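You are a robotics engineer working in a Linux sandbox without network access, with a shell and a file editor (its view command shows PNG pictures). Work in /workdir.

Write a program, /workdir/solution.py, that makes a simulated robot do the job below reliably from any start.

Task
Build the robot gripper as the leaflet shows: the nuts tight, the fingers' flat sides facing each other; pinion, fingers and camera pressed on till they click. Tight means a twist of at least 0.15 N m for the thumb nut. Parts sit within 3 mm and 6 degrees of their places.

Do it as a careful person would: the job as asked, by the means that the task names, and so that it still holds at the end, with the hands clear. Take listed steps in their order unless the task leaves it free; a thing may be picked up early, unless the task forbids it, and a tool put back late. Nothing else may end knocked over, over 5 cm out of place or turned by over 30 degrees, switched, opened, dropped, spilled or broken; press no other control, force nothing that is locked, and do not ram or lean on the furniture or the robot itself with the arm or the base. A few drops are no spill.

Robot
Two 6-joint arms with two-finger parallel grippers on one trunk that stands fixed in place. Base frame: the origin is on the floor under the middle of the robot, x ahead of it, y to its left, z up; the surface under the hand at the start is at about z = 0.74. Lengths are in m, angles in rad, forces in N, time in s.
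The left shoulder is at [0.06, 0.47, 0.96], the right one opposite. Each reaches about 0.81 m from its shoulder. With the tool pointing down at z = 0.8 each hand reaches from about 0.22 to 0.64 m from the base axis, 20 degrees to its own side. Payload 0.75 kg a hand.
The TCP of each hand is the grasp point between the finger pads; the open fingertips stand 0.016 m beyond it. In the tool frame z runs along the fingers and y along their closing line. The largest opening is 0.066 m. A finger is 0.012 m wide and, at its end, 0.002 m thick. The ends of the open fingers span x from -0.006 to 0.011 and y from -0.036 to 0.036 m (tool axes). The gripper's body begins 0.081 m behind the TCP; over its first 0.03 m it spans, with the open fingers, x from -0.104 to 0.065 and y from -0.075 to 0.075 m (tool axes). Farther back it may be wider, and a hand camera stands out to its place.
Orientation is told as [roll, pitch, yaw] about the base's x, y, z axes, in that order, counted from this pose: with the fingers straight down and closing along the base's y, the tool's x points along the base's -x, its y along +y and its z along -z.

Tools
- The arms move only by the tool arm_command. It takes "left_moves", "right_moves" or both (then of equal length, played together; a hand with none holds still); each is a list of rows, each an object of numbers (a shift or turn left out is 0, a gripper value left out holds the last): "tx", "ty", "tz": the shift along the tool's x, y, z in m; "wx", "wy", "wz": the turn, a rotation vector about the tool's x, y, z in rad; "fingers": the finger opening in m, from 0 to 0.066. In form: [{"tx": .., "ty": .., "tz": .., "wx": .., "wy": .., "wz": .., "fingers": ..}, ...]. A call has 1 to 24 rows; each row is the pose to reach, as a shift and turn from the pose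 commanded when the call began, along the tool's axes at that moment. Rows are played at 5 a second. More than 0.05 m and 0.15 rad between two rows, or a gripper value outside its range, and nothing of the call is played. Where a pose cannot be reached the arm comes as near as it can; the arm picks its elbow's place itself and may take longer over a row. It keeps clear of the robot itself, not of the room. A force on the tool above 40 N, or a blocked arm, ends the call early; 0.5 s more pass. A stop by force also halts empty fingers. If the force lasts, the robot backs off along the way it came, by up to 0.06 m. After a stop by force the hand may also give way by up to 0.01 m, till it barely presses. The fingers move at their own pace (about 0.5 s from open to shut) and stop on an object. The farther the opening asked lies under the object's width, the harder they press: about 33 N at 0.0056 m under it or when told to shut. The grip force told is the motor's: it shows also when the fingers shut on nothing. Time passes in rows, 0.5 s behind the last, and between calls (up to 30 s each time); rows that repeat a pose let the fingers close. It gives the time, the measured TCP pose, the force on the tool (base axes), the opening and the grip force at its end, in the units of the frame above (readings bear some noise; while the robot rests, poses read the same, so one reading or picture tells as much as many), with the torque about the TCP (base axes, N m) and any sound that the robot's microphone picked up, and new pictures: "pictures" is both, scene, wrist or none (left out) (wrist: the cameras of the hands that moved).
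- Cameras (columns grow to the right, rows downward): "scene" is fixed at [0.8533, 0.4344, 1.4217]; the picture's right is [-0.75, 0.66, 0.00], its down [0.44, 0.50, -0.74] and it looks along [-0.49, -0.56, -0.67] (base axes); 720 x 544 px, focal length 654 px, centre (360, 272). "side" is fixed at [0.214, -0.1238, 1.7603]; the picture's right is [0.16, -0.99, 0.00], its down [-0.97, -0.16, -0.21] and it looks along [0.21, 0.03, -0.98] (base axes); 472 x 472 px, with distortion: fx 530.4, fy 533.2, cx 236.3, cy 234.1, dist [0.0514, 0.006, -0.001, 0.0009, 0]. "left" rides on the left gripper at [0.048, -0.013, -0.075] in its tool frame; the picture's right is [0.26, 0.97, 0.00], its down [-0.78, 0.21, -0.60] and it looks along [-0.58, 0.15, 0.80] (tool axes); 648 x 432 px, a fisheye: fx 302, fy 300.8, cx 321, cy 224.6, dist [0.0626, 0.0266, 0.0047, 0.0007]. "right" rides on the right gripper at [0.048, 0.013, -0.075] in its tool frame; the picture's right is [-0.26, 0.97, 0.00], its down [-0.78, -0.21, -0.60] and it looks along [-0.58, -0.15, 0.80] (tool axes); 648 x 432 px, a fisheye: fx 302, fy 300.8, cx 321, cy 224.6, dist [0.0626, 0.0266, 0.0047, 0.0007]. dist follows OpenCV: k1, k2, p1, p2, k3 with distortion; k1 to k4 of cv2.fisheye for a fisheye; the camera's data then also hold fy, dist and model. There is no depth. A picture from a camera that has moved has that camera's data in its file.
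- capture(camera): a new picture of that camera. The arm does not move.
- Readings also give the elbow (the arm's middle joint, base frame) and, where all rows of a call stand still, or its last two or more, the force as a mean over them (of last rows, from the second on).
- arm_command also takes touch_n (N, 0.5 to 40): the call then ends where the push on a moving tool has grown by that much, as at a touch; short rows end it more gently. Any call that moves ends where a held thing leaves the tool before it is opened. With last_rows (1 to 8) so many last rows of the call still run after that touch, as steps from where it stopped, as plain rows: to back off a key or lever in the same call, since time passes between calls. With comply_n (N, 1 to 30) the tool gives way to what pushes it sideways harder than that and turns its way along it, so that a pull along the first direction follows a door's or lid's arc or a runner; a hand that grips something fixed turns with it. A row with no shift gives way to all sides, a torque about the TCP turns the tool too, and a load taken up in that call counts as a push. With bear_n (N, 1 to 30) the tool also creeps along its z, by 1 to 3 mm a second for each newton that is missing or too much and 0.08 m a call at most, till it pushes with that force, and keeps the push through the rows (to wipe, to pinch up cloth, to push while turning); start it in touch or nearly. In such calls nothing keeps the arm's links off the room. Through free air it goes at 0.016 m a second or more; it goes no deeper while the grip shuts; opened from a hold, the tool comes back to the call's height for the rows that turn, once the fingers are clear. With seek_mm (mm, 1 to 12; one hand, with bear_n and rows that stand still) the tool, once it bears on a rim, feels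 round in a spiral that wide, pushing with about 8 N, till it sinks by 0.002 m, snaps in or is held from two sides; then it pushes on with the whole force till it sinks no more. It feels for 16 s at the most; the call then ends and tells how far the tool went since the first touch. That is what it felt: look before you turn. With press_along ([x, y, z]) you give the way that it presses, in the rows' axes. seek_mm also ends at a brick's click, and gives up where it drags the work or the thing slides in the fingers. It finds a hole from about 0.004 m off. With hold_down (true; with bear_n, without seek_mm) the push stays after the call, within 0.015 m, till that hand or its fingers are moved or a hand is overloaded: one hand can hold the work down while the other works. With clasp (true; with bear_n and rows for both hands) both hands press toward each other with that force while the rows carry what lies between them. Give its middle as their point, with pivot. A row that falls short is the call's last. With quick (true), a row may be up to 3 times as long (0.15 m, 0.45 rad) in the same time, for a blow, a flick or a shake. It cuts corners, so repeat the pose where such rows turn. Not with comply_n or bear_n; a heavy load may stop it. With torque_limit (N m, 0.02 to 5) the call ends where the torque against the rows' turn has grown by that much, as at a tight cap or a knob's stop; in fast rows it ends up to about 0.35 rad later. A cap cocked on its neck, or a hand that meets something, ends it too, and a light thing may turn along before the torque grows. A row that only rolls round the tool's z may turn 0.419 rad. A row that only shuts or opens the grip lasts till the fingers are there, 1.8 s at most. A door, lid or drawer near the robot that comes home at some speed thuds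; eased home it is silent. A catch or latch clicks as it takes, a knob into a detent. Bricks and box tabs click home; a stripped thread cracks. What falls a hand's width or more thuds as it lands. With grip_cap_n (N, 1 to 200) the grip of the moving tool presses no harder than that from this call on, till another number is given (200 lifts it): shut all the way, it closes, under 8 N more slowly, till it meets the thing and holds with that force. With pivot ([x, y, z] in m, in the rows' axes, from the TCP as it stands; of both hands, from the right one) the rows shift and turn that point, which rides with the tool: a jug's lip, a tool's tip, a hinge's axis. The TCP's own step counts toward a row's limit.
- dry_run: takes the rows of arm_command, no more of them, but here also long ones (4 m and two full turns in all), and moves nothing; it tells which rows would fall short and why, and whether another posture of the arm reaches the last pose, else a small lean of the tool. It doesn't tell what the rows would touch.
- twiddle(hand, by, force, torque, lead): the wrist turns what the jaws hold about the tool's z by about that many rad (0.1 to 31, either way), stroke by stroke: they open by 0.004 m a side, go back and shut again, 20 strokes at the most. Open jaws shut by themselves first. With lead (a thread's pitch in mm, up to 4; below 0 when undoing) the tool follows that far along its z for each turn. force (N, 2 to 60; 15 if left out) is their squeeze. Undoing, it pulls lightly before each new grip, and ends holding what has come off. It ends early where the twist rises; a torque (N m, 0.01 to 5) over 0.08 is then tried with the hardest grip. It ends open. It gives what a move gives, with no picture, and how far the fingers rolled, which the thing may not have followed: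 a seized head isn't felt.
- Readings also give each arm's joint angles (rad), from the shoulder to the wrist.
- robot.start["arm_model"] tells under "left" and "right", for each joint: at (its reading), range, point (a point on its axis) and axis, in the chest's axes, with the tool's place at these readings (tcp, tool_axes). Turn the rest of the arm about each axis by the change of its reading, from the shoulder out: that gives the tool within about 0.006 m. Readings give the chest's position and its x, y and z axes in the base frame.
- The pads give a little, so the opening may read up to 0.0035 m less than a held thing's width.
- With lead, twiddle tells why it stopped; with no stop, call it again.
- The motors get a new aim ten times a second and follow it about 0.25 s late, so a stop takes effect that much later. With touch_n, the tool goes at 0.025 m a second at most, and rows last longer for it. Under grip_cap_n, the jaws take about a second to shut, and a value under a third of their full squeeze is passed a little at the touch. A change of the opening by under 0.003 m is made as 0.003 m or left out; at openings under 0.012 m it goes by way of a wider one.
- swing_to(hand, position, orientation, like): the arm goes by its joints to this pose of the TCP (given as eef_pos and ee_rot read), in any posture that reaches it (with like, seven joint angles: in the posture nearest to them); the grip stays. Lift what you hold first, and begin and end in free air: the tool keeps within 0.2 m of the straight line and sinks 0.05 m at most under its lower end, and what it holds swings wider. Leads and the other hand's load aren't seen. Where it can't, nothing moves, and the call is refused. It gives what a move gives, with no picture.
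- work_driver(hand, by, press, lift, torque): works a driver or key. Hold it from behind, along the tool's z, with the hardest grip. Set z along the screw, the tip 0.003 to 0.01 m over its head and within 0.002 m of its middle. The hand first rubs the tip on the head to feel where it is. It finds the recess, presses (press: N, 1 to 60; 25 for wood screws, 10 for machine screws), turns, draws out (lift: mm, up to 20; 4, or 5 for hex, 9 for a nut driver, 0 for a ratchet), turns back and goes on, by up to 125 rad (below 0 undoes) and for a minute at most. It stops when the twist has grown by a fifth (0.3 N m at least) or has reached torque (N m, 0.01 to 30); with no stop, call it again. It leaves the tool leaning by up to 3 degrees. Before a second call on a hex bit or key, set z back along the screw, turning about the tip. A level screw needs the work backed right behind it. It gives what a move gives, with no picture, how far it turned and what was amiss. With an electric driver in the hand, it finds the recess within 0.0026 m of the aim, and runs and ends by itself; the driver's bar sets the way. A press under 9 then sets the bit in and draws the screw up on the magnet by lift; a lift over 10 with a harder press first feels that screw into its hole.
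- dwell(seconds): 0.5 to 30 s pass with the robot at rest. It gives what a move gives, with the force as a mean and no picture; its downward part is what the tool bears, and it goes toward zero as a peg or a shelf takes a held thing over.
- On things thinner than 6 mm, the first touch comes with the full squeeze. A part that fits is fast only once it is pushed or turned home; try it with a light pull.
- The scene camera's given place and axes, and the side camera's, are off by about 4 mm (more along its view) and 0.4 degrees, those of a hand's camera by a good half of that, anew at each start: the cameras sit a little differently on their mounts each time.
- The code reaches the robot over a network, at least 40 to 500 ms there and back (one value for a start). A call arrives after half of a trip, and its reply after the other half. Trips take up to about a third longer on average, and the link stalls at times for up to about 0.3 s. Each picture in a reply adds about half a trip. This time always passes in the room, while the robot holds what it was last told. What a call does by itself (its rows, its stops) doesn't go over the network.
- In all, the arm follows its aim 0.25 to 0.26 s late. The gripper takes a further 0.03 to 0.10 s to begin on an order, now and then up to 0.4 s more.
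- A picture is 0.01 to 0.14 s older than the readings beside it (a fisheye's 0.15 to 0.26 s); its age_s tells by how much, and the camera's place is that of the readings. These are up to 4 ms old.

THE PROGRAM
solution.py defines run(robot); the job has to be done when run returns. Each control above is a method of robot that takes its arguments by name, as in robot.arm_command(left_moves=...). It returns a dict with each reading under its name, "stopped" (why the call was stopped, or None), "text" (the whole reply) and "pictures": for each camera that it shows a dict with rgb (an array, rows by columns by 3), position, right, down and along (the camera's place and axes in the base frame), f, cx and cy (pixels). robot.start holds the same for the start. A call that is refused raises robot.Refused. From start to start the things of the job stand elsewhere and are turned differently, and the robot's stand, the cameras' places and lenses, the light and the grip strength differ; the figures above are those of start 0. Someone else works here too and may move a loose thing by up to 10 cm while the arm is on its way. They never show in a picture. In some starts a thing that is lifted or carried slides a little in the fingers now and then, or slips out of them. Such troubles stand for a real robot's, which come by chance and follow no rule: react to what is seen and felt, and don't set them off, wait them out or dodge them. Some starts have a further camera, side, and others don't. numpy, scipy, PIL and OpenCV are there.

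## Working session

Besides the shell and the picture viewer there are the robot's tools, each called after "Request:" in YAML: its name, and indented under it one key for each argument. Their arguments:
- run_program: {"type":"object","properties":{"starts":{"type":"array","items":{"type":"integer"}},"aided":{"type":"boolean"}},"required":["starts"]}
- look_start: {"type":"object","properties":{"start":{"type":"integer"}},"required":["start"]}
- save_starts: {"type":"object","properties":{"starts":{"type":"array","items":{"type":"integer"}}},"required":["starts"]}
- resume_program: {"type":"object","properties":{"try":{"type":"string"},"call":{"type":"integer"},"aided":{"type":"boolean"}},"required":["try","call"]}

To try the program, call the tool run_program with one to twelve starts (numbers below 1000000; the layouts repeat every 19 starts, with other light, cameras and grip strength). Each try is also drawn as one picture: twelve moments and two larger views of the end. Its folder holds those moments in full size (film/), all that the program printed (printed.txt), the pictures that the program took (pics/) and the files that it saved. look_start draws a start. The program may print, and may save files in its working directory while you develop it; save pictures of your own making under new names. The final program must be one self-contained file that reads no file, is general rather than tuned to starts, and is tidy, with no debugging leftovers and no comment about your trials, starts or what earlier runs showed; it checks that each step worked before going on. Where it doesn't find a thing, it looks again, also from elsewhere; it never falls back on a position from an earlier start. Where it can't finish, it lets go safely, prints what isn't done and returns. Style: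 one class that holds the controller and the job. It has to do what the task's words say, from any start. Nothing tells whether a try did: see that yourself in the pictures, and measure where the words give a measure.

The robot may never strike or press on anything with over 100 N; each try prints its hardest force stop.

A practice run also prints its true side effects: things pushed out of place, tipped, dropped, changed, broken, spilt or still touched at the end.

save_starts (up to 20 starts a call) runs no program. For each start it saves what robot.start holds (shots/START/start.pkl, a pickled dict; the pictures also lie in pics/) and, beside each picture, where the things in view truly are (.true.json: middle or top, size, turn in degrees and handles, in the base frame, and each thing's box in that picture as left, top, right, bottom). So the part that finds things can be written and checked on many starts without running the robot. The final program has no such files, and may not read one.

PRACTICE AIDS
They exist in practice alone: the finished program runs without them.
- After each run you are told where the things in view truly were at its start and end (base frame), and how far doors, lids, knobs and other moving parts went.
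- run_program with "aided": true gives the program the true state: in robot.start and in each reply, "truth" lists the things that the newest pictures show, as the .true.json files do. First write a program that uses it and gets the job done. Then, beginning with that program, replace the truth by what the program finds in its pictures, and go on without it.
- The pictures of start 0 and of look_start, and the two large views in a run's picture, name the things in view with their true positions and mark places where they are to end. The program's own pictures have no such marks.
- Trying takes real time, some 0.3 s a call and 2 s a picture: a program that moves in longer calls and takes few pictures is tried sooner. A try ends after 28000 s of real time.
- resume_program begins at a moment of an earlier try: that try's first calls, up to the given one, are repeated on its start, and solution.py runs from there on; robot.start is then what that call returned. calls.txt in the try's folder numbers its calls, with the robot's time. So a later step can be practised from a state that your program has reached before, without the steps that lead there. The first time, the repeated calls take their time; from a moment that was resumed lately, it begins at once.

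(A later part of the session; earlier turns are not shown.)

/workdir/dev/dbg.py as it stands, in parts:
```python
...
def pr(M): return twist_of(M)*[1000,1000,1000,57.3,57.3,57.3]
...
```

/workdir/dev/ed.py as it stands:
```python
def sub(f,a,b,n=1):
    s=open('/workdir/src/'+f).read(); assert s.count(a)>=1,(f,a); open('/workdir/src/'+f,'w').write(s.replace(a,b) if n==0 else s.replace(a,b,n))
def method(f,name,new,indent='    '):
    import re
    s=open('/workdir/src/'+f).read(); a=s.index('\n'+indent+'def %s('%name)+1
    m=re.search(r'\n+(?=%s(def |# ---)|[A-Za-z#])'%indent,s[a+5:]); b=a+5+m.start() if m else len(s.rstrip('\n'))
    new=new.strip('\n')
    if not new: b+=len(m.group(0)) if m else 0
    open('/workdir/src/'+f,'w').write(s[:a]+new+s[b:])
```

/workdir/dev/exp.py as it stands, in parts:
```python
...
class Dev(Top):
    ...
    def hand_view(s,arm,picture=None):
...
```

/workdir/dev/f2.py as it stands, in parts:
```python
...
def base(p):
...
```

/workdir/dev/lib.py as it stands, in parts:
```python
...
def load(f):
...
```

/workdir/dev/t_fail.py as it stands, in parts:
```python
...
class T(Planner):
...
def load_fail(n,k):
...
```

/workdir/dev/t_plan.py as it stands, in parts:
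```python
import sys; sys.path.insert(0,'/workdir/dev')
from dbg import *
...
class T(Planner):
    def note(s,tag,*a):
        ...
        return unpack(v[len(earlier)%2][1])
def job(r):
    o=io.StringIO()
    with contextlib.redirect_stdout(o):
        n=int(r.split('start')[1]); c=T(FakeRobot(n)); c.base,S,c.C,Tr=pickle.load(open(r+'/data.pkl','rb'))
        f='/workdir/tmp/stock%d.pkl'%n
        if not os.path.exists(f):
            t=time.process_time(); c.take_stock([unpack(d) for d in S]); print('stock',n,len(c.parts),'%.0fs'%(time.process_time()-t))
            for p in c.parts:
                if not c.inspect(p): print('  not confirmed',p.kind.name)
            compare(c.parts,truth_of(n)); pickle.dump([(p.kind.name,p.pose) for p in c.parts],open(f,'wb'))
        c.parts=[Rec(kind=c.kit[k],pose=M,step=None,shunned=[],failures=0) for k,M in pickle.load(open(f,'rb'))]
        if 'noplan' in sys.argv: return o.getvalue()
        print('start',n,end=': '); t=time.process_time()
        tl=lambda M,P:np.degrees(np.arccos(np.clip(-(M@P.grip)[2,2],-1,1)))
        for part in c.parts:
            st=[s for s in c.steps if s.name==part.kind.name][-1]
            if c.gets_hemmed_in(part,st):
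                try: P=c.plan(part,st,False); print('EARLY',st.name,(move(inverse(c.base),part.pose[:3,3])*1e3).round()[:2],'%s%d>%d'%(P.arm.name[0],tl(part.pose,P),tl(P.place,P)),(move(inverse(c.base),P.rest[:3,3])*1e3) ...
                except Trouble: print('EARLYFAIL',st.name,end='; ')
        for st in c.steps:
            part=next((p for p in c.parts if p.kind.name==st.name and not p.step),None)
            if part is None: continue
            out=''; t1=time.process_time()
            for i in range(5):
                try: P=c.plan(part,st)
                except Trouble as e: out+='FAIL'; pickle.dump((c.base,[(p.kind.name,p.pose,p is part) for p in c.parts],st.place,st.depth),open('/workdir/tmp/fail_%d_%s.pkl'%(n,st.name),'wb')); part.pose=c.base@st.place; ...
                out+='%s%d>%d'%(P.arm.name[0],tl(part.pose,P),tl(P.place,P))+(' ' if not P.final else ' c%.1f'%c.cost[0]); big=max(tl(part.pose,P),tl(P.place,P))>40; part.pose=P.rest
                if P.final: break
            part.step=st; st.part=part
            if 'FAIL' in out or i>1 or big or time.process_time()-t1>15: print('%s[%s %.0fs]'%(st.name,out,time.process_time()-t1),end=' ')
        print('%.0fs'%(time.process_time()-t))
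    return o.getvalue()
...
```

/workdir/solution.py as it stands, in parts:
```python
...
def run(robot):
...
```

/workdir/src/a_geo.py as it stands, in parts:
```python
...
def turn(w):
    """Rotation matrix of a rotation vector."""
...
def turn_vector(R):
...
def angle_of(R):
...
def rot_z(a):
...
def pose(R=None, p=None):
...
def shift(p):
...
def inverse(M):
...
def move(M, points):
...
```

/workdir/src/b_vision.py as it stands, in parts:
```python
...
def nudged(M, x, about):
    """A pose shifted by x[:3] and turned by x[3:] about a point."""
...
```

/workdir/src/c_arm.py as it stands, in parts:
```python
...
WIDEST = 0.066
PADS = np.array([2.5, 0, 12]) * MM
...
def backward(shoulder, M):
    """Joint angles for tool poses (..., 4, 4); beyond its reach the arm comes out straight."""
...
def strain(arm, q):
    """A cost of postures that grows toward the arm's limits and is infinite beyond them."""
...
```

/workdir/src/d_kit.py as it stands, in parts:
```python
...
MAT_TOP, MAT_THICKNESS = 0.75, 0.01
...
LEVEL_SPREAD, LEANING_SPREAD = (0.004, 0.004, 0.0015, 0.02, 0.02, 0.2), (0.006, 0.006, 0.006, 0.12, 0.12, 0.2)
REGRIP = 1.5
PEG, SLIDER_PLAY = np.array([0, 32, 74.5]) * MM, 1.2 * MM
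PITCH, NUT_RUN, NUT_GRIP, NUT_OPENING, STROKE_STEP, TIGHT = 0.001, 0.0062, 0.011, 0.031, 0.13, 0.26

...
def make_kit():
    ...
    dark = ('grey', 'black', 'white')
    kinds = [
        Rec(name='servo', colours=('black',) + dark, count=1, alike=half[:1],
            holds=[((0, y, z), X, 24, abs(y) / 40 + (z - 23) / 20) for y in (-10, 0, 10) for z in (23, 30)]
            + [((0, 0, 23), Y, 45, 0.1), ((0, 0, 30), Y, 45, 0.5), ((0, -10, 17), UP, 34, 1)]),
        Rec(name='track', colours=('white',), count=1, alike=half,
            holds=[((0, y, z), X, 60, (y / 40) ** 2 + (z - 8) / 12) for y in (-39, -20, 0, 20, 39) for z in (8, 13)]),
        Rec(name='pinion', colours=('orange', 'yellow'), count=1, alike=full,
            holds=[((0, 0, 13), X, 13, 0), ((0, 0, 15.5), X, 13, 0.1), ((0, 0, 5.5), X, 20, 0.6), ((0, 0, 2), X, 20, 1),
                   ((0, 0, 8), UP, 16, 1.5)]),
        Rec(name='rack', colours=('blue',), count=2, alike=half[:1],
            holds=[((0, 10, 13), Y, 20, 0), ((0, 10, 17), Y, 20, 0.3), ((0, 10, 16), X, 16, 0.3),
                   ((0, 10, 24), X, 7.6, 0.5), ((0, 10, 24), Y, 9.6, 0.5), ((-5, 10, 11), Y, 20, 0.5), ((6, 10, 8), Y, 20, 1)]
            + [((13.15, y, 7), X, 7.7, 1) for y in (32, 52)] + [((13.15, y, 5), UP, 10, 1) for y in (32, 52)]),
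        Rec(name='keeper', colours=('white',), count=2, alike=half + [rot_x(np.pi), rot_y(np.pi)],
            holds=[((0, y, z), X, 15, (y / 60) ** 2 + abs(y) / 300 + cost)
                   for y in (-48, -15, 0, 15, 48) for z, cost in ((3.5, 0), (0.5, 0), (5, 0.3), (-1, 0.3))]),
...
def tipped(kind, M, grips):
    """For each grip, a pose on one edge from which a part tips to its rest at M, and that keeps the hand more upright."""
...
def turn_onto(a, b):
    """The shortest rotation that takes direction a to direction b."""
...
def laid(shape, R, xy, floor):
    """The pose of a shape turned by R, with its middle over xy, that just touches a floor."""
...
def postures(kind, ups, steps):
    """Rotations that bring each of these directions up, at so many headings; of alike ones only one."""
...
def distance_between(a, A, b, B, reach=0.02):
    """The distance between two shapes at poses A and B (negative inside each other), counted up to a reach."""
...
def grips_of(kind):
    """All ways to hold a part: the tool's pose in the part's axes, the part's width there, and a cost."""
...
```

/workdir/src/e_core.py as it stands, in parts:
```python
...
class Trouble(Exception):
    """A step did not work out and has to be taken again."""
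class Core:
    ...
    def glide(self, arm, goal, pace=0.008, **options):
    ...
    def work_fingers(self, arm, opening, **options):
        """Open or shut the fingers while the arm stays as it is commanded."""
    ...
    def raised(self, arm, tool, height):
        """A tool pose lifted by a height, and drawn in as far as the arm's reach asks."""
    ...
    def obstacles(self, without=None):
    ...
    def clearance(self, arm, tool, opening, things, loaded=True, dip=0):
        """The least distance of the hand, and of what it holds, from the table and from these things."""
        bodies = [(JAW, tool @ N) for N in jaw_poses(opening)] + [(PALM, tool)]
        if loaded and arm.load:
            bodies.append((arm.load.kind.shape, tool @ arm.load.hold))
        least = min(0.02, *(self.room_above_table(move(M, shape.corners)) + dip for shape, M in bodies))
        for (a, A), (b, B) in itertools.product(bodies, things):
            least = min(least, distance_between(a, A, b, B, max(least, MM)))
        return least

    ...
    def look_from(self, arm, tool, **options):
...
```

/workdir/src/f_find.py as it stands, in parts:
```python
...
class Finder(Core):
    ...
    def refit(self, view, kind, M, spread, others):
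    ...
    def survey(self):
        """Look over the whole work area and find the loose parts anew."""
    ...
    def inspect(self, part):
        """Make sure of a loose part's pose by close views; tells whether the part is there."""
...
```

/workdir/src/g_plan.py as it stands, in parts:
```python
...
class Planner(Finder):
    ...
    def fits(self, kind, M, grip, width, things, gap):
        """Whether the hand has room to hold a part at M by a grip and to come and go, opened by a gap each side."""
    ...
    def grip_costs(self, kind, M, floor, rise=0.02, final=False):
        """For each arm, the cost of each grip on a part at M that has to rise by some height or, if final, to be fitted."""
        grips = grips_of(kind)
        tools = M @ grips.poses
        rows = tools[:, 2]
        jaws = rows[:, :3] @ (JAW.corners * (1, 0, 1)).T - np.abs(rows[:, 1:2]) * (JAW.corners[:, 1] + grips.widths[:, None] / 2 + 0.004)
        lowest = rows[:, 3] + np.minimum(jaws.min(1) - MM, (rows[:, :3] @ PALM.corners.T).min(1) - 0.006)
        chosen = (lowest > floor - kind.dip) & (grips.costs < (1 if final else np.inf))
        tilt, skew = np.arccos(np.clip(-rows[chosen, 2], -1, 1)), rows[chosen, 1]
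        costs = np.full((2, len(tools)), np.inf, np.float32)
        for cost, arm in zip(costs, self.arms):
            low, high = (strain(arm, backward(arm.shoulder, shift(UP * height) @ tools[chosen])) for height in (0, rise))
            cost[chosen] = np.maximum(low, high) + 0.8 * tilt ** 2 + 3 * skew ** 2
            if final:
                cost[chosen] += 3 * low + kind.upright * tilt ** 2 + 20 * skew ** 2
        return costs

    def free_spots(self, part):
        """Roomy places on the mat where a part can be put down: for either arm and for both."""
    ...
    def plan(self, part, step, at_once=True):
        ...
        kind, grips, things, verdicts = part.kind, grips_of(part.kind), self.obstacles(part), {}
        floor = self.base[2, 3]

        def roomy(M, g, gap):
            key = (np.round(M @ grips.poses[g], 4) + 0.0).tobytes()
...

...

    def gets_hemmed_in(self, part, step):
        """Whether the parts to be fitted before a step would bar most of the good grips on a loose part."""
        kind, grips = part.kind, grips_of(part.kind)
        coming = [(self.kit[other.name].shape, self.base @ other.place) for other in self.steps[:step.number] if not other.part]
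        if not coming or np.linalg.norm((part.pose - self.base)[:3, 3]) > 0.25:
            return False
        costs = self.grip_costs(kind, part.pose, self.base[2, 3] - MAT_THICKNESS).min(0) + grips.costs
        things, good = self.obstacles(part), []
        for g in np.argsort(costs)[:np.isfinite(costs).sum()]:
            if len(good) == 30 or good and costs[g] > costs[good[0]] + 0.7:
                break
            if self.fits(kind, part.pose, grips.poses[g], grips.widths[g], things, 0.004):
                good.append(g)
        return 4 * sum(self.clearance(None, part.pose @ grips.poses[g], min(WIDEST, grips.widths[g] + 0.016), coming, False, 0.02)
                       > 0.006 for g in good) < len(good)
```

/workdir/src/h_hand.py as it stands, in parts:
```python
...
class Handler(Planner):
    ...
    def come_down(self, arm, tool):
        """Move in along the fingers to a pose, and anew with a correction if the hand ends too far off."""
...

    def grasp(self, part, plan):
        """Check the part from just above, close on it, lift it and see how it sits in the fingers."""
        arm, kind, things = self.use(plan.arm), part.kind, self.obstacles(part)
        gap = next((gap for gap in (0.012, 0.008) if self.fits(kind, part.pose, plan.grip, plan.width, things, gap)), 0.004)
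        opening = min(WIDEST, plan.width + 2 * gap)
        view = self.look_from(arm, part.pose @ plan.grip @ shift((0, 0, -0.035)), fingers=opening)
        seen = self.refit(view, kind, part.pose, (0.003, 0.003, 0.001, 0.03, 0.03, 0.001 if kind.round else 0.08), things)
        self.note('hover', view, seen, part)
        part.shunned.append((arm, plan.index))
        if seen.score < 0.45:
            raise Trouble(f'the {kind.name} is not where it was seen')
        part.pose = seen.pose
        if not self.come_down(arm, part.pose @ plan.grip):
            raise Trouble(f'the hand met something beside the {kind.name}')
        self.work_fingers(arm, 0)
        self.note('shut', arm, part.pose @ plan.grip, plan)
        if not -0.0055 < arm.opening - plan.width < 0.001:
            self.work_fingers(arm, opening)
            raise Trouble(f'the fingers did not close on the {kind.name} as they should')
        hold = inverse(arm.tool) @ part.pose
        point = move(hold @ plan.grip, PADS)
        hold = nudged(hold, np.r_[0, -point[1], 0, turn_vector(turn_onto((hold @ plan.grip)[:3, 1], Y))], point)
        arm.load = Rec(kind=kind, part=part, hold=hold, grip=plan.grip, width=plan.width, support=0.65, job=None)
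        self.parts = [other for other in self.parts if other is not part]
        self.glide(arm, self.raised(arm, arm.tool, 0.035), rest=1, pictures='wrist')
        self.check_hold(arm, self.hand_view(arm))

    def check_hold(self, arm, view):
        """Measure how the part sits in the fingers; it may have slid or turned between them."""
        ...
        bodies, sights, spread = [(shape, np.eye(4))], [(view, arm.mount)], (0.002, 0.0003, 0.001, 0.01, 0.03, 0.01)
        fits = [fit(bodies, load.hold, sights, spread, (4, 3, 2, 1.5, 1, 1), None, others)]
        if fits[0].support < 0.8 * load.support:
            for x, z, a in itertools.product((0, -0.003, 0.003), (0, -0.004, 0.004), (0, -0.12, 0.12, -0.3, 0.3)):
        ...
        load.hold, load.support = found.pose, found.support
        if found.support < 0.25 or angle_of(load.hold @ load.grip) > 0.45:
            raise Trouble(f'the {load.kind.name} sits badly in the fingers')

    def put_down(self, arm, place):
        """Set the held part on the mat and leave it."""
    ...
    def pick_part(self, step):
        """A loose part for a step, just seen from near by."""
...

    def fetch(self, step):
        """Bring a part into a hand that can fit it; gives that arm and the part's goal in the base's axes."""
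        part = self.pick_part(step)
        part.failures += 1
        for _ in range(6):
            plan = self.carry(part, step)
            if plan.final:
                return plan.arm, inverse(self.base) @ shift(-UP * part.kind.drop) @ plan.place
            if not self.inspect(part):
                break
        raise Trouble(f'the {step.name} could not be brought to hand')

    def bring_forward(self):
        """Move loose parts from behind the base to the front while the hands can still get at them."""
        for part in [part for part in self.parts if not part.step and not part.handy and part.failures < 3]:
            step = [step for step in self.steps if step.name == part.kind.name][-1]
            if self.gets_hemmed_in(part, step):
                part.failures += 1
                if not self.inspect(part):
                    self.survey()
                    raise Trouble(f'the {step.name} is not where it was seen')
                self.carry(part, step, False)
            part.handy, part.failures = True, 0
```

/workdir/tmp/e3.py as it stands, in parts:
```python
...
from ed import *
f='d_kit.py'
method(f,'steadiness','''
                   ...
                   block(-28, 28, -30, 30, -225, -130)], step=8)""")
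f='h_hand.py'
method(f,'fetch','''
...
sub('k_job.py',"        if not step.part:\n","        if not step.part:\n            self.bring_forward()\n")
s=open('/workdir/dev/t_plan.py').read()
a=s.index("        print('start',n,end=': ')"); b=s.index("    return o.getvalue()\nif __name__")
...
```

```bash
cd /workdir; cat > tmp/e4.py <<'E'
import sys; sys.path.insert(0,'/workdir/dev')
from ed import *
f='g_plan.py'
sub(f,"cost[chosen] = np.maximum(low, high) + 0.8 * tilt ** 2 + 3 * skew ** 2","cost[chosen] = np.maximum(low, high) + 0.8 * tilt ** 2 + 6 * np.maximum(0, tilt - 0.7) ** 2 + 3 * skew ** 2")
sub(f,"kind.upright * tilt ** 2 + 20 * skew ** 2","kind.upright * tilt ** 2 + 15 * np.maximum(0, tilt - 0.5) ** 2 + 20 * skew ** 2")
method(f,'plan','''
    def first_grips(self, part, things, slants):
        """For each arm and grip on a loose part the least cost, and for which of some slants of the hand that holds."""
        kind, grips = part.kind, grips_of(part.kind)
        costs = []
        for slant in slants:
            poses = part.pose @ grips.poses @ slant @ inverse(grips.poses)
            extra = 0.016 * angle_of(slant)
            costs.append(self.grip_costs(kind, poses, self.base[2, 3] - MAT_THICKNESS) + 100 * extra)
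            for g in np.flatnonzero(np.isfinite(costs[-1].min(0))):
                own = [(kind.hull, part.pose)] * (extra > 0)
                if not self.fits(kind, poses[g], grips.poses[g], grips.widths[g] + extra, things + own, 0.004):
                    costs[-1][:, g] = np.inf
        for arm, g in part.shunned:
            for cost in costs:
                cost[int(arm is self.arms[1])] += 0.7 * np.exp(-(np.abs(grips.poses - grips.poses[g]).max((1, 2)) / 0.3) ** 2)
        return np.min(costs, axis=0), np.argmin(costs, axis=0)

    def plan(self, part, step, at_once=True):
        """The next move of a part toward a step's place: arm, grip, and where to put it, if need be on the mat first.

        Where no grip is in reach the hand comes at a slant, and the part turns as the fingers close."""
        kind, grips, things, verdicts = part.kind, grips_of(part.kind), self.obstacles(part), {}
        floor, slants = self.base[2, 3], SLANTS[:1]

        def roomy(M, g, gap):
            key = (np.round(M @ grips.poses[g], 4) + 0.0).tobytes()
            if key not in verdicts:
                verdicts[key] = self.fits(kind, M, grips.poses[g], grips.widths[g], things, gap)
            return verdicts[key]

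        start, slanted = self.first_grips(part, things, slants)
        if start.min() > 2.5:
            start, slanted = self.first_grips(part, things, SLANTS)
        places = list(shift(UP * kind.drop) @ self.base @ step.place @ kind.alike)
        coming = [self.grip_costs(kind, M, floor, step.depth + 0.01, True) for M in places]
        for M, costs in zip(places, coming):
            costs[:, [g for g in np.flatnonzero(np.isfinite(costs.min(0))) if not roomy(M, g, 0.001)]] = np.inf
        going, goals, barred = list(coming), len(places), np.where((slanted == 0) & at_once, 0, np.inf)
        if (start + barred + np.min(coming, axis=0) + grips.costs).min() > REGRIP:
            for spot, R in itertools.product(self.free_spots(part), postures(kind, kind.stands, 12)):
                places.append(laid(kind.shape, R, spot[:2], floor))
                coming.append(self.grip_costs(kind, tipped(kind, places[-1], grips.poses), floor))
                going.append(self.grip_costs(kind, places[-1], floor))
        coming, going, final = np.array(coming), np.array(going), np.arange(len(places)) < goals
        for _ in range(300):
            to_go = np.where(final, 0, np.inf).astype(np.float32)
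            for _ in range(4):
                holding = (coming + to_go[:, None, None]).min(0) + grips.costs
                to_go = np.where(final, 0, (going + holding).min((1, 2)) + REGRIP).astype(np.float32)
            onward = coming + to_go[:, None, None]
            onward[:goals] += barred
            total = start + onward.min(0) + grips.costs
            if not np.isfinite(total.min()):
                break
            k, g = np.unravel_index(np.argmin(total), total.shape)
            i = np.argmin(onward[:, k, g])
            place = places[i] if final[i] else tipped(kind, places[i], grips.poses[[g]])[0]
            checks = [] if final[i] else [(coming, place, g), (going, places[i], np.argmin((going[i] + holding).min(0)))]
            crowded = [(costs, h) for costs, M, h in checks if not roomy(M, h, 0.004)]
            if not crowded:
                self.note('plan', total.min())
                return Rec(arm=self.arms[k], index=g, grip=grips.poses[g], slant=SLANTS[slanted[k, g]], width=grips.widths[g],
                           place=place, rest=places[i], final=final[i])
            for costs, h in crowded:
                costs[i][:, (np.abs(grips.poses - grips.poses[h]) < (0.14, 0.14, 0.14, 0.003)).all((1, 2))] = np.inf
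        return None
''')
sub(f,"floor, slants = self.base[2, 3], SLANTS[:1]","floor = self.base[2, 3]")
sub(f,"self.first_grips(part, things, slants)","self.first_grips(part, things, SLANTS[:1])")
method(f,'gets_hemmed_in','''
    def gets_hemmed_in(self, part, step):
        """Whether the parts to be fitted before a step would bar most of the good grips on a loose part."""
        kind, grips = part.kind, grips_of(part.kind)
        coming = [(self.kit[other.name].shape, self.base @ other.place) for other in self.steps[:step.number] if not other.part]
        if not coming or np.linalg.norm((part.pose - self.base)[:3, 3]) > 0.25:
            return False
        costs = self.grip_costs(kind, part.pose, self.base[2, 3] - MAT_THICKNESS).min(0) + grips.costs
        good = []
        for g in np.argsort(costs)[:np.isfinite(costs).sum()]:
            if len(good) == 30 or good and costs[g] > costs[good[0]] + 0.7:
                break
            if self.fits(kind, part.pose, grips.poses[g], grips.widths[g], [(self.base_shape, self.base)], 0.004):
                good.append(g)
        return 4 * sum(self.clearance(None, part.pose @ grips.poses[g], min(WIDEST, grips.widths[g] + 0.016), coming, False, 0.02)
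                       > 0.006 for g in good) <= len(good)
''')
sub('d_kit.py',"REGRIP = 1.5\n","REGRIP = 1.5\nSLANTS = [nudged(np.eye(4), np.array([0, 0, 0, a, 0, b]), PADS) for a in (0, 0.25, -0.25) for b in (0, 0.3, -0.3)]\n")
sub('d_kit.py',"((0, 0, 5.5), X, 20, 0.6)","((0, 0, 5.5), X, 20, 0.9)")
f='h_hand.py'
method(f,'grasp','''
    def grasp(self, part, plan):
        """Check the part from just above, close on it, lift it and see how it sits in the fingers."""
        arm, kind, things = self.use(plan.arm), part.kind, self.obstacles(part)
        grip, width = plan.grip @ plan.slant, plan.width + 0.016 * angle_of(plan.slant)
        gap = next((gap for gap in (0.012, 0.008) if self.fits(kind, part.pose, grip, width, things, gap)), 0.004)
        view = self.look_from(arm, part.pose @ grip @ shift((0, 0, -0.035)), fingers=min(WIDEST, width + 2 * gap))
        seen = self.refit(view, kind, part.pose, (0.003, 0.003, 0.001, 0.03, 0.03, 0.001 if kind.round else 0.08), things)
        self.note('hover', view, seen, part)
        part.shunned.append((arm, plan.index))
        if seen.score < 0.45:
            raise Trouble(f'the {kind.name} is not where it was seen')
        part.pose = seen.pose
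        if not self.come_down(arm, part.pose @ grip):
            raise Trouble(f'the hand met something beside the {kind.name}')
        self.work_fingers(arm, 0)
        self.note('shut', arm, part.pose @ grip, plan)
        if not plan.width - 0.0055 < arm.opening < width + 0.001:
            raise Trouble(f'the fingers did not close on the {kind.name} as they should')
        lay = inverse(arm.tool) @ part.pose
        point, spin = move(lay @ plan.grip, PADS), turn_vector(turn_onto((lay @ plan.grip)[:3, 1], Y))
        holds = [nudged(lay, np.r_[0, -point[1], 0, spin * share], point) for share in (1, 0.5, 0)]
        arm.load = Rec(kind=kind, part=part, hold=holds[0], grip=plan.grip, width=plan.width, support=0.65, job=None)
        self.parts = [other for other in self.parts if other is not part]
        self.glide(arm, self.raised(arm, arm.tool, 0.035), rest=1, pictures='wrist')
        self.check_hold(arm, self.hand_view(arm), holds[1:] if np.linalg.norm(spin) > 0.1 else [])
''')
sub(f,"def check_hold(self, arm, view):","def check_hold(self, arm, view, guesses=()):")
sub(f,"fits = [fit(bodies, load.hold, sights, spread, (4, 3, 2, 1.5, 1, 1), None, others)]\n        if fits[0].support < 0.8 * load.support:",
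"fits = [fit(bodies, guess, sights, spread, (4, 3, 2, 1.5, 1, 1), None, others) for guess in [load.hold, *guesses]]\n        if max(item.support for item in fits) < 0.8 * load.support:")
sub(f,"angle_of(load.hold @ load.grip) > 0.45:","angle_of(load.hold @ load.grip) > 0.5:")
method(f,'carry','''
    def carry(self, part, plan):
        """Take a part up and, unless the plan is to fit it, put it down on its new spot."""
        self.note('move', part, plan)
        self.grasp(part, plan)
        if not plan.final:
            self.put_down(plan.arm, plan.place)
            part.pose, part.shunned = plan.rest, []
''')
method(f,'fetch','''
    def fetch(self, step):
        """Bring a part into a hand that can fit it; gives that arm and the part's goal in the base's axes."""
        part = self.pick_part(step)
        part.failures += 1
        for _ in range(6):
            plan = self.plan(part, step)
            if plan is None and not self.clear_round(part):
                part.failures += 2
                raise Trouble(f'no grip takes the {step.name} to its place')
            if plan:
                self.carry(part, plan)
                if plan.final:
                    return plan.arm, inverse(self.base) @ shift(-UP * part.kind.drop) @ plan.place
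            if not self.inspect(part):
                break
        raise Trouble(f'the {step.name} could not be brought to hand')

    def last_step_for(self, part):
        return [step for step in self.steps if step.name == part.kind.name][-1]

    def put_aside(self, part):
        """Move a loose part to a free spot of the mat; tells whether a hand could get at it."""
        part.failures += 1
        if not self.inspect(part):
            self.survey()
            raise Trouble(f'the {part.kind.name} is not where it was seen')
        plan = self.plan(part, self.last_step_for(part), False)
        if plan:
            self.carry(part, plan)
            part.handy, part.failures = True, 0
        return bool(plan)

    def clear_round(self, part):
        """Move the nearest loose neighbour of a part away; tells whether there was one."""
        gaps = [(distance_between(part.kind.shape, part.pose, other.kind.shape, other.pose, 0.05), k)
                for k, other in enumerate(self.parts) if other is not part and not other.step]
        return any(self.put_aside(other) for other in [self.parts[k] for gap, k in sorted(gaps) if gap < 0.05])
''')
method(f,'bring_forward','''
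    def bring_forward(self):
        """Move loose parts from behind the base to the front while the hands can still get at them."""
        for part in [part for part in self.parts if not part.step and not part.handy and part.failures < 3]:
            part.handy = not self.gets_hemmed_in(part, self.last_step_for(part)) or self.put_aside(part)
''')
s=open('/workdir/dev/t_plan.py').read()
s=s.replace("P=c.plan(part,st,False);","P=c.plan(part,st,False) or fail();").replace("P=c.plan(part,st)\n","P=c.plan(part,st) or fail()\n").replace("def job(r):","def fail(): raise Trouble()\ndef job(r):")
s=s.replace("-(M@P.grip)[2,2]","-(M@P.grip@(P.slant if M is not P.place else np.eye(4)))[2,2]").replace("(P.arm.name[0],","(P.arm.name[0]+'~'*(angle_of(P.slant)>0.1),")
open('/workdir/dev/t_plan.py','w').write(s)
E
python tmp/e4.py; cat > tmp/t2.py <<'E'
import sys; sys.path.insert(0,'/workdir/dev')
from t_fail import *
import cProfile,pstats
c,part,place,depth=load_fail(17,'pad'); part=[p for p in c.parts if p.kind.name=='nut'][0]; part.pose=shift((-0.1,-0.2,0))@c.base; grips_of(part.kind)
c.parts=[p for p in c.parts if p.kind.name!='nut' or p is part]
cProfile.run('c.plan(part,c.steps[10],False)','/tmp/p'); pstats.Stats('/tmp/p').sort_stats('cumtime').print_stats(14)
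E
python tmp/t2.py | cut -c1-150 | tail -20 & (time python dev/t_plan.py 11 17 5) 2>&1 | tail -20
```

```text
   Ordered by: cumulative time
   List reduced from 170 to 14 due to restriction <14>

   ncalls  tottime  percall  cumtime  percall filename:lineno(function)
        1    0.000    0.000   15.777   15.777 {built-in method builtins.exec}
        1    0.004    0.004   15.777   15.777 <string>:1(<module>)
        1    0.030    0.030   15.772   15.772 /workdir/src/g_plan.py:65(plan)
     1569    0.034    0.000   12.540    0.008 /workdir/src/g_plan.py:8(fits)
     1626    0.014    0.000   12.504    0.008 {built-in method builtins.all}
     4177    0.049    0.000   12.492    0.003 /workdir/src/g_plan.py:11(<genexpr>)
     2608    0.293    0.000   12.344    0.005 /workdir/src/e_core.py:204(clearance)
   117360    2.715    0.000   10.871    0.000 /workdir/src/d_kit.py:205(distance_between)
    16034    0.145    0.000    8.807    0.001 /workdir/src/g_plan.py:72(roomy)
        1    0.027    0.027    4.058    4.058 /workdir/src/g_plan.py:48(first_grips)
   299325    3.420    0.000    3.490    0.000 /workdir/src/a_geo.py:62(move)
    85981    2.103    0.000    2.103    0.000 {method 'reduce' of 'numpy.ufunc' objects}
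    56651    0.107    0.000    1.677    0.000 /workdir/src/a_geo.py:58(inverse)


start 11: pinion[l28>32 l22>32 l50>28 l0>0 c0.0 20s] nut[r38>32 l0>0 c0.0 20s] nut[r14>14 l0>0 c0.0 25s] 124s
start 17: EARLY nut [88. 46.] l21>22 [-145. -110.]; EARLYFAIL pad; nut[r37>32 r0>0 c0.0 18s] pad[FAIL 4s] 75s
start 5: EARLY camera [121.  60.] r~26>22 [  55. -190.]; EARLY nut [ 90. -11.] r7>7 [  25. -320.]; pinion[l0>0 r0>0 c0.0 17s] 112s

real	3m23.009s
user	5m12.386s
sys	0m2.621s
```

```bash
cd /workdir; cat > tmp/t3.py <<'E'
import sys; sys.path.insert(0,'/workdir/dev')
from t_fail import *
c,part,place,depth=load_fail(17,'pad'); kind=part.kind
print(pr(c.base),[a.shoulder for a in c.arms])
mid=move(part.pose,kind.shape.middle); out=[]
for tilt,az,yaw in itertools.product(np.radians(np.arange(10,50,4)),np.radians(np.arange(-90,91,10)),np.radians(np.arange(0,360,7.5))):
    R=turn(np.cross(rot_z(az)@X,UP)*tilt)@rot_z(yaw)@DOWN; tool=pose(R,mid+UP*0.003-R@PADS)
    for arm in c.arms:
        q=backward(arm.shoulder,tool); s=max(strain(arm,q),strain(arm,backward(arm.shoulder,shift(UP*0.02)@tool)))
        if np.isfinite(s):
            y=part.pose[:3,:3].T@R[:,1]; a=np.degrees(np.arccos(np.abs(y[[0,2]]))); 
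            if a.min()<32:
                cl=c.clearance(None,tool,0.032,[(c.base_shape,c.base)],False,0.02); ct=c.clearance(None,tool,0.032,[],False)
                out.append((round(a.min()),'XZ'[a.argmin()],arm.name,round(np.degrees(tilt)),round(np.degrees(az)),round(np.degrees(yaw)),'skew %.0f'%np.degrees(np.arcsin(R[2,1])),'elbow %.2f'%q[2],'base %.0f table %.0f'%(cl*1e3,ct*1e3),cl))
out=[o[:-1] for o in sorted(out) if o[-1]>0.002]
for o in out[:25]: print(*o)
E
python tmp/t3.py
```

```text
[460.78  -2.48 749.32   0.     0.    -0.25] [array([ 0.06, -0.47,  0.96]), array([0.06, 0.47, 0.96])]
11 X right 30 20 15 skew 2 elbow 0.33 base 2 table 2
12 X right 30 30 7 skew 11 elbow 0.43 base 4 table -1
14 X right 30 30 15 skew 7 elbow 0.42 base 4 table 0
14 X right 34 10 172 skew -10 elbow 0.40 base 5 table -0
14 Z right 34 70 90 skew -11 elbow 0.35 base 6 table -14
14 Z right 34 70 270 skew 11 elbow 0.38 base 4 table -16
15 X right 30 30 0 skew 14 elbow 0.43 base 3 table -2
15 Z right 34 70 98 skew -15 elbow 0.35 base 5 table -15
15 Z right 34 70 278 skew 15 elbow 0.38 base 3 table -17
15 Z right 38 70 90 skew -12 elbow 0.49 base 6 table -14
15 Z right 38 70 270 skew 12 elbow 0.51 base 5 table -15
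16 Z right 34 70 82 skew -7 elbow 0.34 base 7 table -13
16 Z right 34 70 262 skew 7 elbow 0.39 base 7 table -13
17 X right 30 20 22 skew -1 elbow 0.32 base 2 table 2
17 X right 30 40 7 skew 16 elbow 0.45 base 9 table -2
17 Z right 30 60 90 skew -14 elbow 0.33 base 7 table -5
17 Z right 30 60 270 skew 14 elbow 0.37 base 6 table -6
17 Z right 38 70 82 skew -8 elbow 0.49 base 7 table -13
17 Z right 38 70 98 skew -17 elbow 0.50 base 6 table -14
17 Z right 38 70 262 skew 8 elbow 0.52 base 6 table -14
17 Z right 38 70 278 skew 17 elbow 0.51 base 4 table -16
17 Z right 42 70 90 skew -13 elbow 0.59 base 6 table -14
17 Z right 42 70 270 skew 13 elbow 0.61 base 4 table -16
18 X right 30 40 15 skew 12 elbow 0.45 base 8 table -1
18 Z right 30 60 98 skew -18 elbow 0.34 base 6 table -5
```

```bash
cd /workdir; cat > tmp/e5.py <<'E'
import sys; sys.path.insert(0,'/workdir/dev')
from ed import *
f='g_plan.py'
method(f,'first_grips','''
    def first_grips(self, part, things, slants):
        """For each arm and grip on a loose part, the least cost and the slant for it: a turn of the hand about the upright."""
        kind, grips, costs = part.kind, grips_of(part.kind), []
        points = (part.pose @ grips.poses @ np.r_[PADS, 1])[:, :3]
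        for slant in slants:
            poses, extra = np.tile(pose(rot_z(slant)), (len(points), 1, 1)), SLANT_WIDTH * abs(slant)
            poses[:, :3, 3] = points - points @ rot_z(slant).T
            poses, near = poses @ part.pose, things + [(kind.hull, part.pose)] * bool(slant)
            costs.append(self.grip_costs(kind, poses, self.base[2, 3] - MAT_THICKNESS) + 3 * abs(slant))
            for g in np.flatnonzero(np.isfinite(costs[-1].min(0))):
                if not self.fits(kind, poses[g], grips.poses[g], grips.widths[g] + extra, near, 0.004):
                    costs[-1][:, g] = np.inf
        least = np.min(costs, axis=0)
        for arm, g in part.shunned:
            least[int(arm is self.arms[1])] += 0.7 * np.exp(-(np.abs(grips.poses - grips.poses[g]).max((1, 2)) / 0.3) ** 2)
        return least, np.take(slants, np.argmin(costs, axis=0))
''')
sub(f,"start, slanted = self.first_grips(part, things, SLANTS[:1])","start, slants = self.first_grips(part, things, [0])")
sub(f,"if start.min() > 2.5:\n            start, slanted = self.first_grips(part, things, SLANTS)","if start.min() > 2.5:\n            start, slants = self.first_grips(part, things, [0, 0.2, -0.2, 0.35, -0.35, 0.5, -0.5])")
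sub(f,"np.where((slanted == 0) & at_once, 0, np.inf)","np.where((slants == 0) & at_once, 0, np.inf)")
sub(f,"slant=SLANTS[slanted[k, g]]","slant=slants[k, g]")
sub('d_kit.py',"REGRIP = 1.5\nSLANTS = [nudged(np.eye(4), np.array([0, 0, 0, a, 0, b]), PADS) for a in (0, 0.25, -0.25) for b in (0, 0.3, -0.3)]\n","REGRIP, SLANT_WIDTH = 1.5, 0.016\n")
sub('h_hand.py',"grip, width = plan.grip @ plan.slant, plan.width + 0.016 * angle_of(plan.slant)","grip = nudged(plan.grip, np.r_[0, 0, 0, part.pose[2, :3] * plan.slant], move(plan.grip, PADS))\n        width = plan.width + SLANT_WIDTH * abs(plan.slant)")
sub('h_hand.py',"angle_of(load.hold @ load.grip) > 0.5:","angle_of(load.hold @ load.grip) > 0.6:")
sub('e_core.py',"""        for (a, A), (b, B) in itertools.product(bodies, things):
            least = min(least, distance_between(a, A, b, B, max(least, MM)))
        return least""","""        spheres = np.array([[*move(B, b.middle), b.radius] for b, B in things]).reshape(-1, 4)
        for a, A in bodies:
            middles = (spheres[:, :3] - A[:3, 3]) @ A[:3, :3]
            apart = np.linalg.norm(middles - np.clip(middles, a.low, a.high), axis=1) - spheres[:, 3]
            for k in np.flatnonzero(apart < least):
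                least = min(least, distance_between(a, A, *things[k], max(least, MM)))
        return least""")
s=open('/workdir/dev/t_plan.py').read()
s=s.replace("-(M@P.grip@(P.slant if M is not P.place else np.eye(4)))[2,2]","-(M@P.grip)[2,2]").replace("'~'*(angle_of(P.slant)>0.1)","('~%.2f '%P.slant if P.slant else '')")
open('/workdir/dev/t_plan.py','w').write(s)
E
python tmp/e5.py; (time python dev/t_plan.py 17 5) 2>&1 | tail -20
```

```text
start 17: EARLY nut [88. 46.] l21>22 [-145. -110.]; EARLY pad [122. -25.] r~0.35 29>28 [-129. -209.]; nut[r37>32 r0>0 c0.0 16s] pad[r52>37 c2.8 3s] 85s
start 5: EARLY camera [121.  60.] r~0.20 30>28 [  55. -190.]; EARLY nut [ 90. -11.] r7>7 [  25. -320.]; 103s

real	1m52.794s
user	3m11.840s
sys	0m1.921s
```

```bash
cd /workdir; ls; wc -l src/*.py; cat solution.py
```

```text
dev
pics
runs
shots
solution.py
src
start0
tmp
   238 src/a_geo.py
   238 src/b_vision.py
   120 src/c_arm.py
   252 src/d_kit.py
   382 src/e_core.py
   260 src/f_find.py
   129 src/g_plan.py
   159 src/h_hand.py
   276 src/i_fit.py
   135 src/j_nut.py
    77 src/k_job.py
  2266 total
import sys; sys.path.insert(0,'/workdir/dev')
from exp import *
def run(robot):
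    c=Dev(Proxy(robot)); guarded(c,c.build)
```

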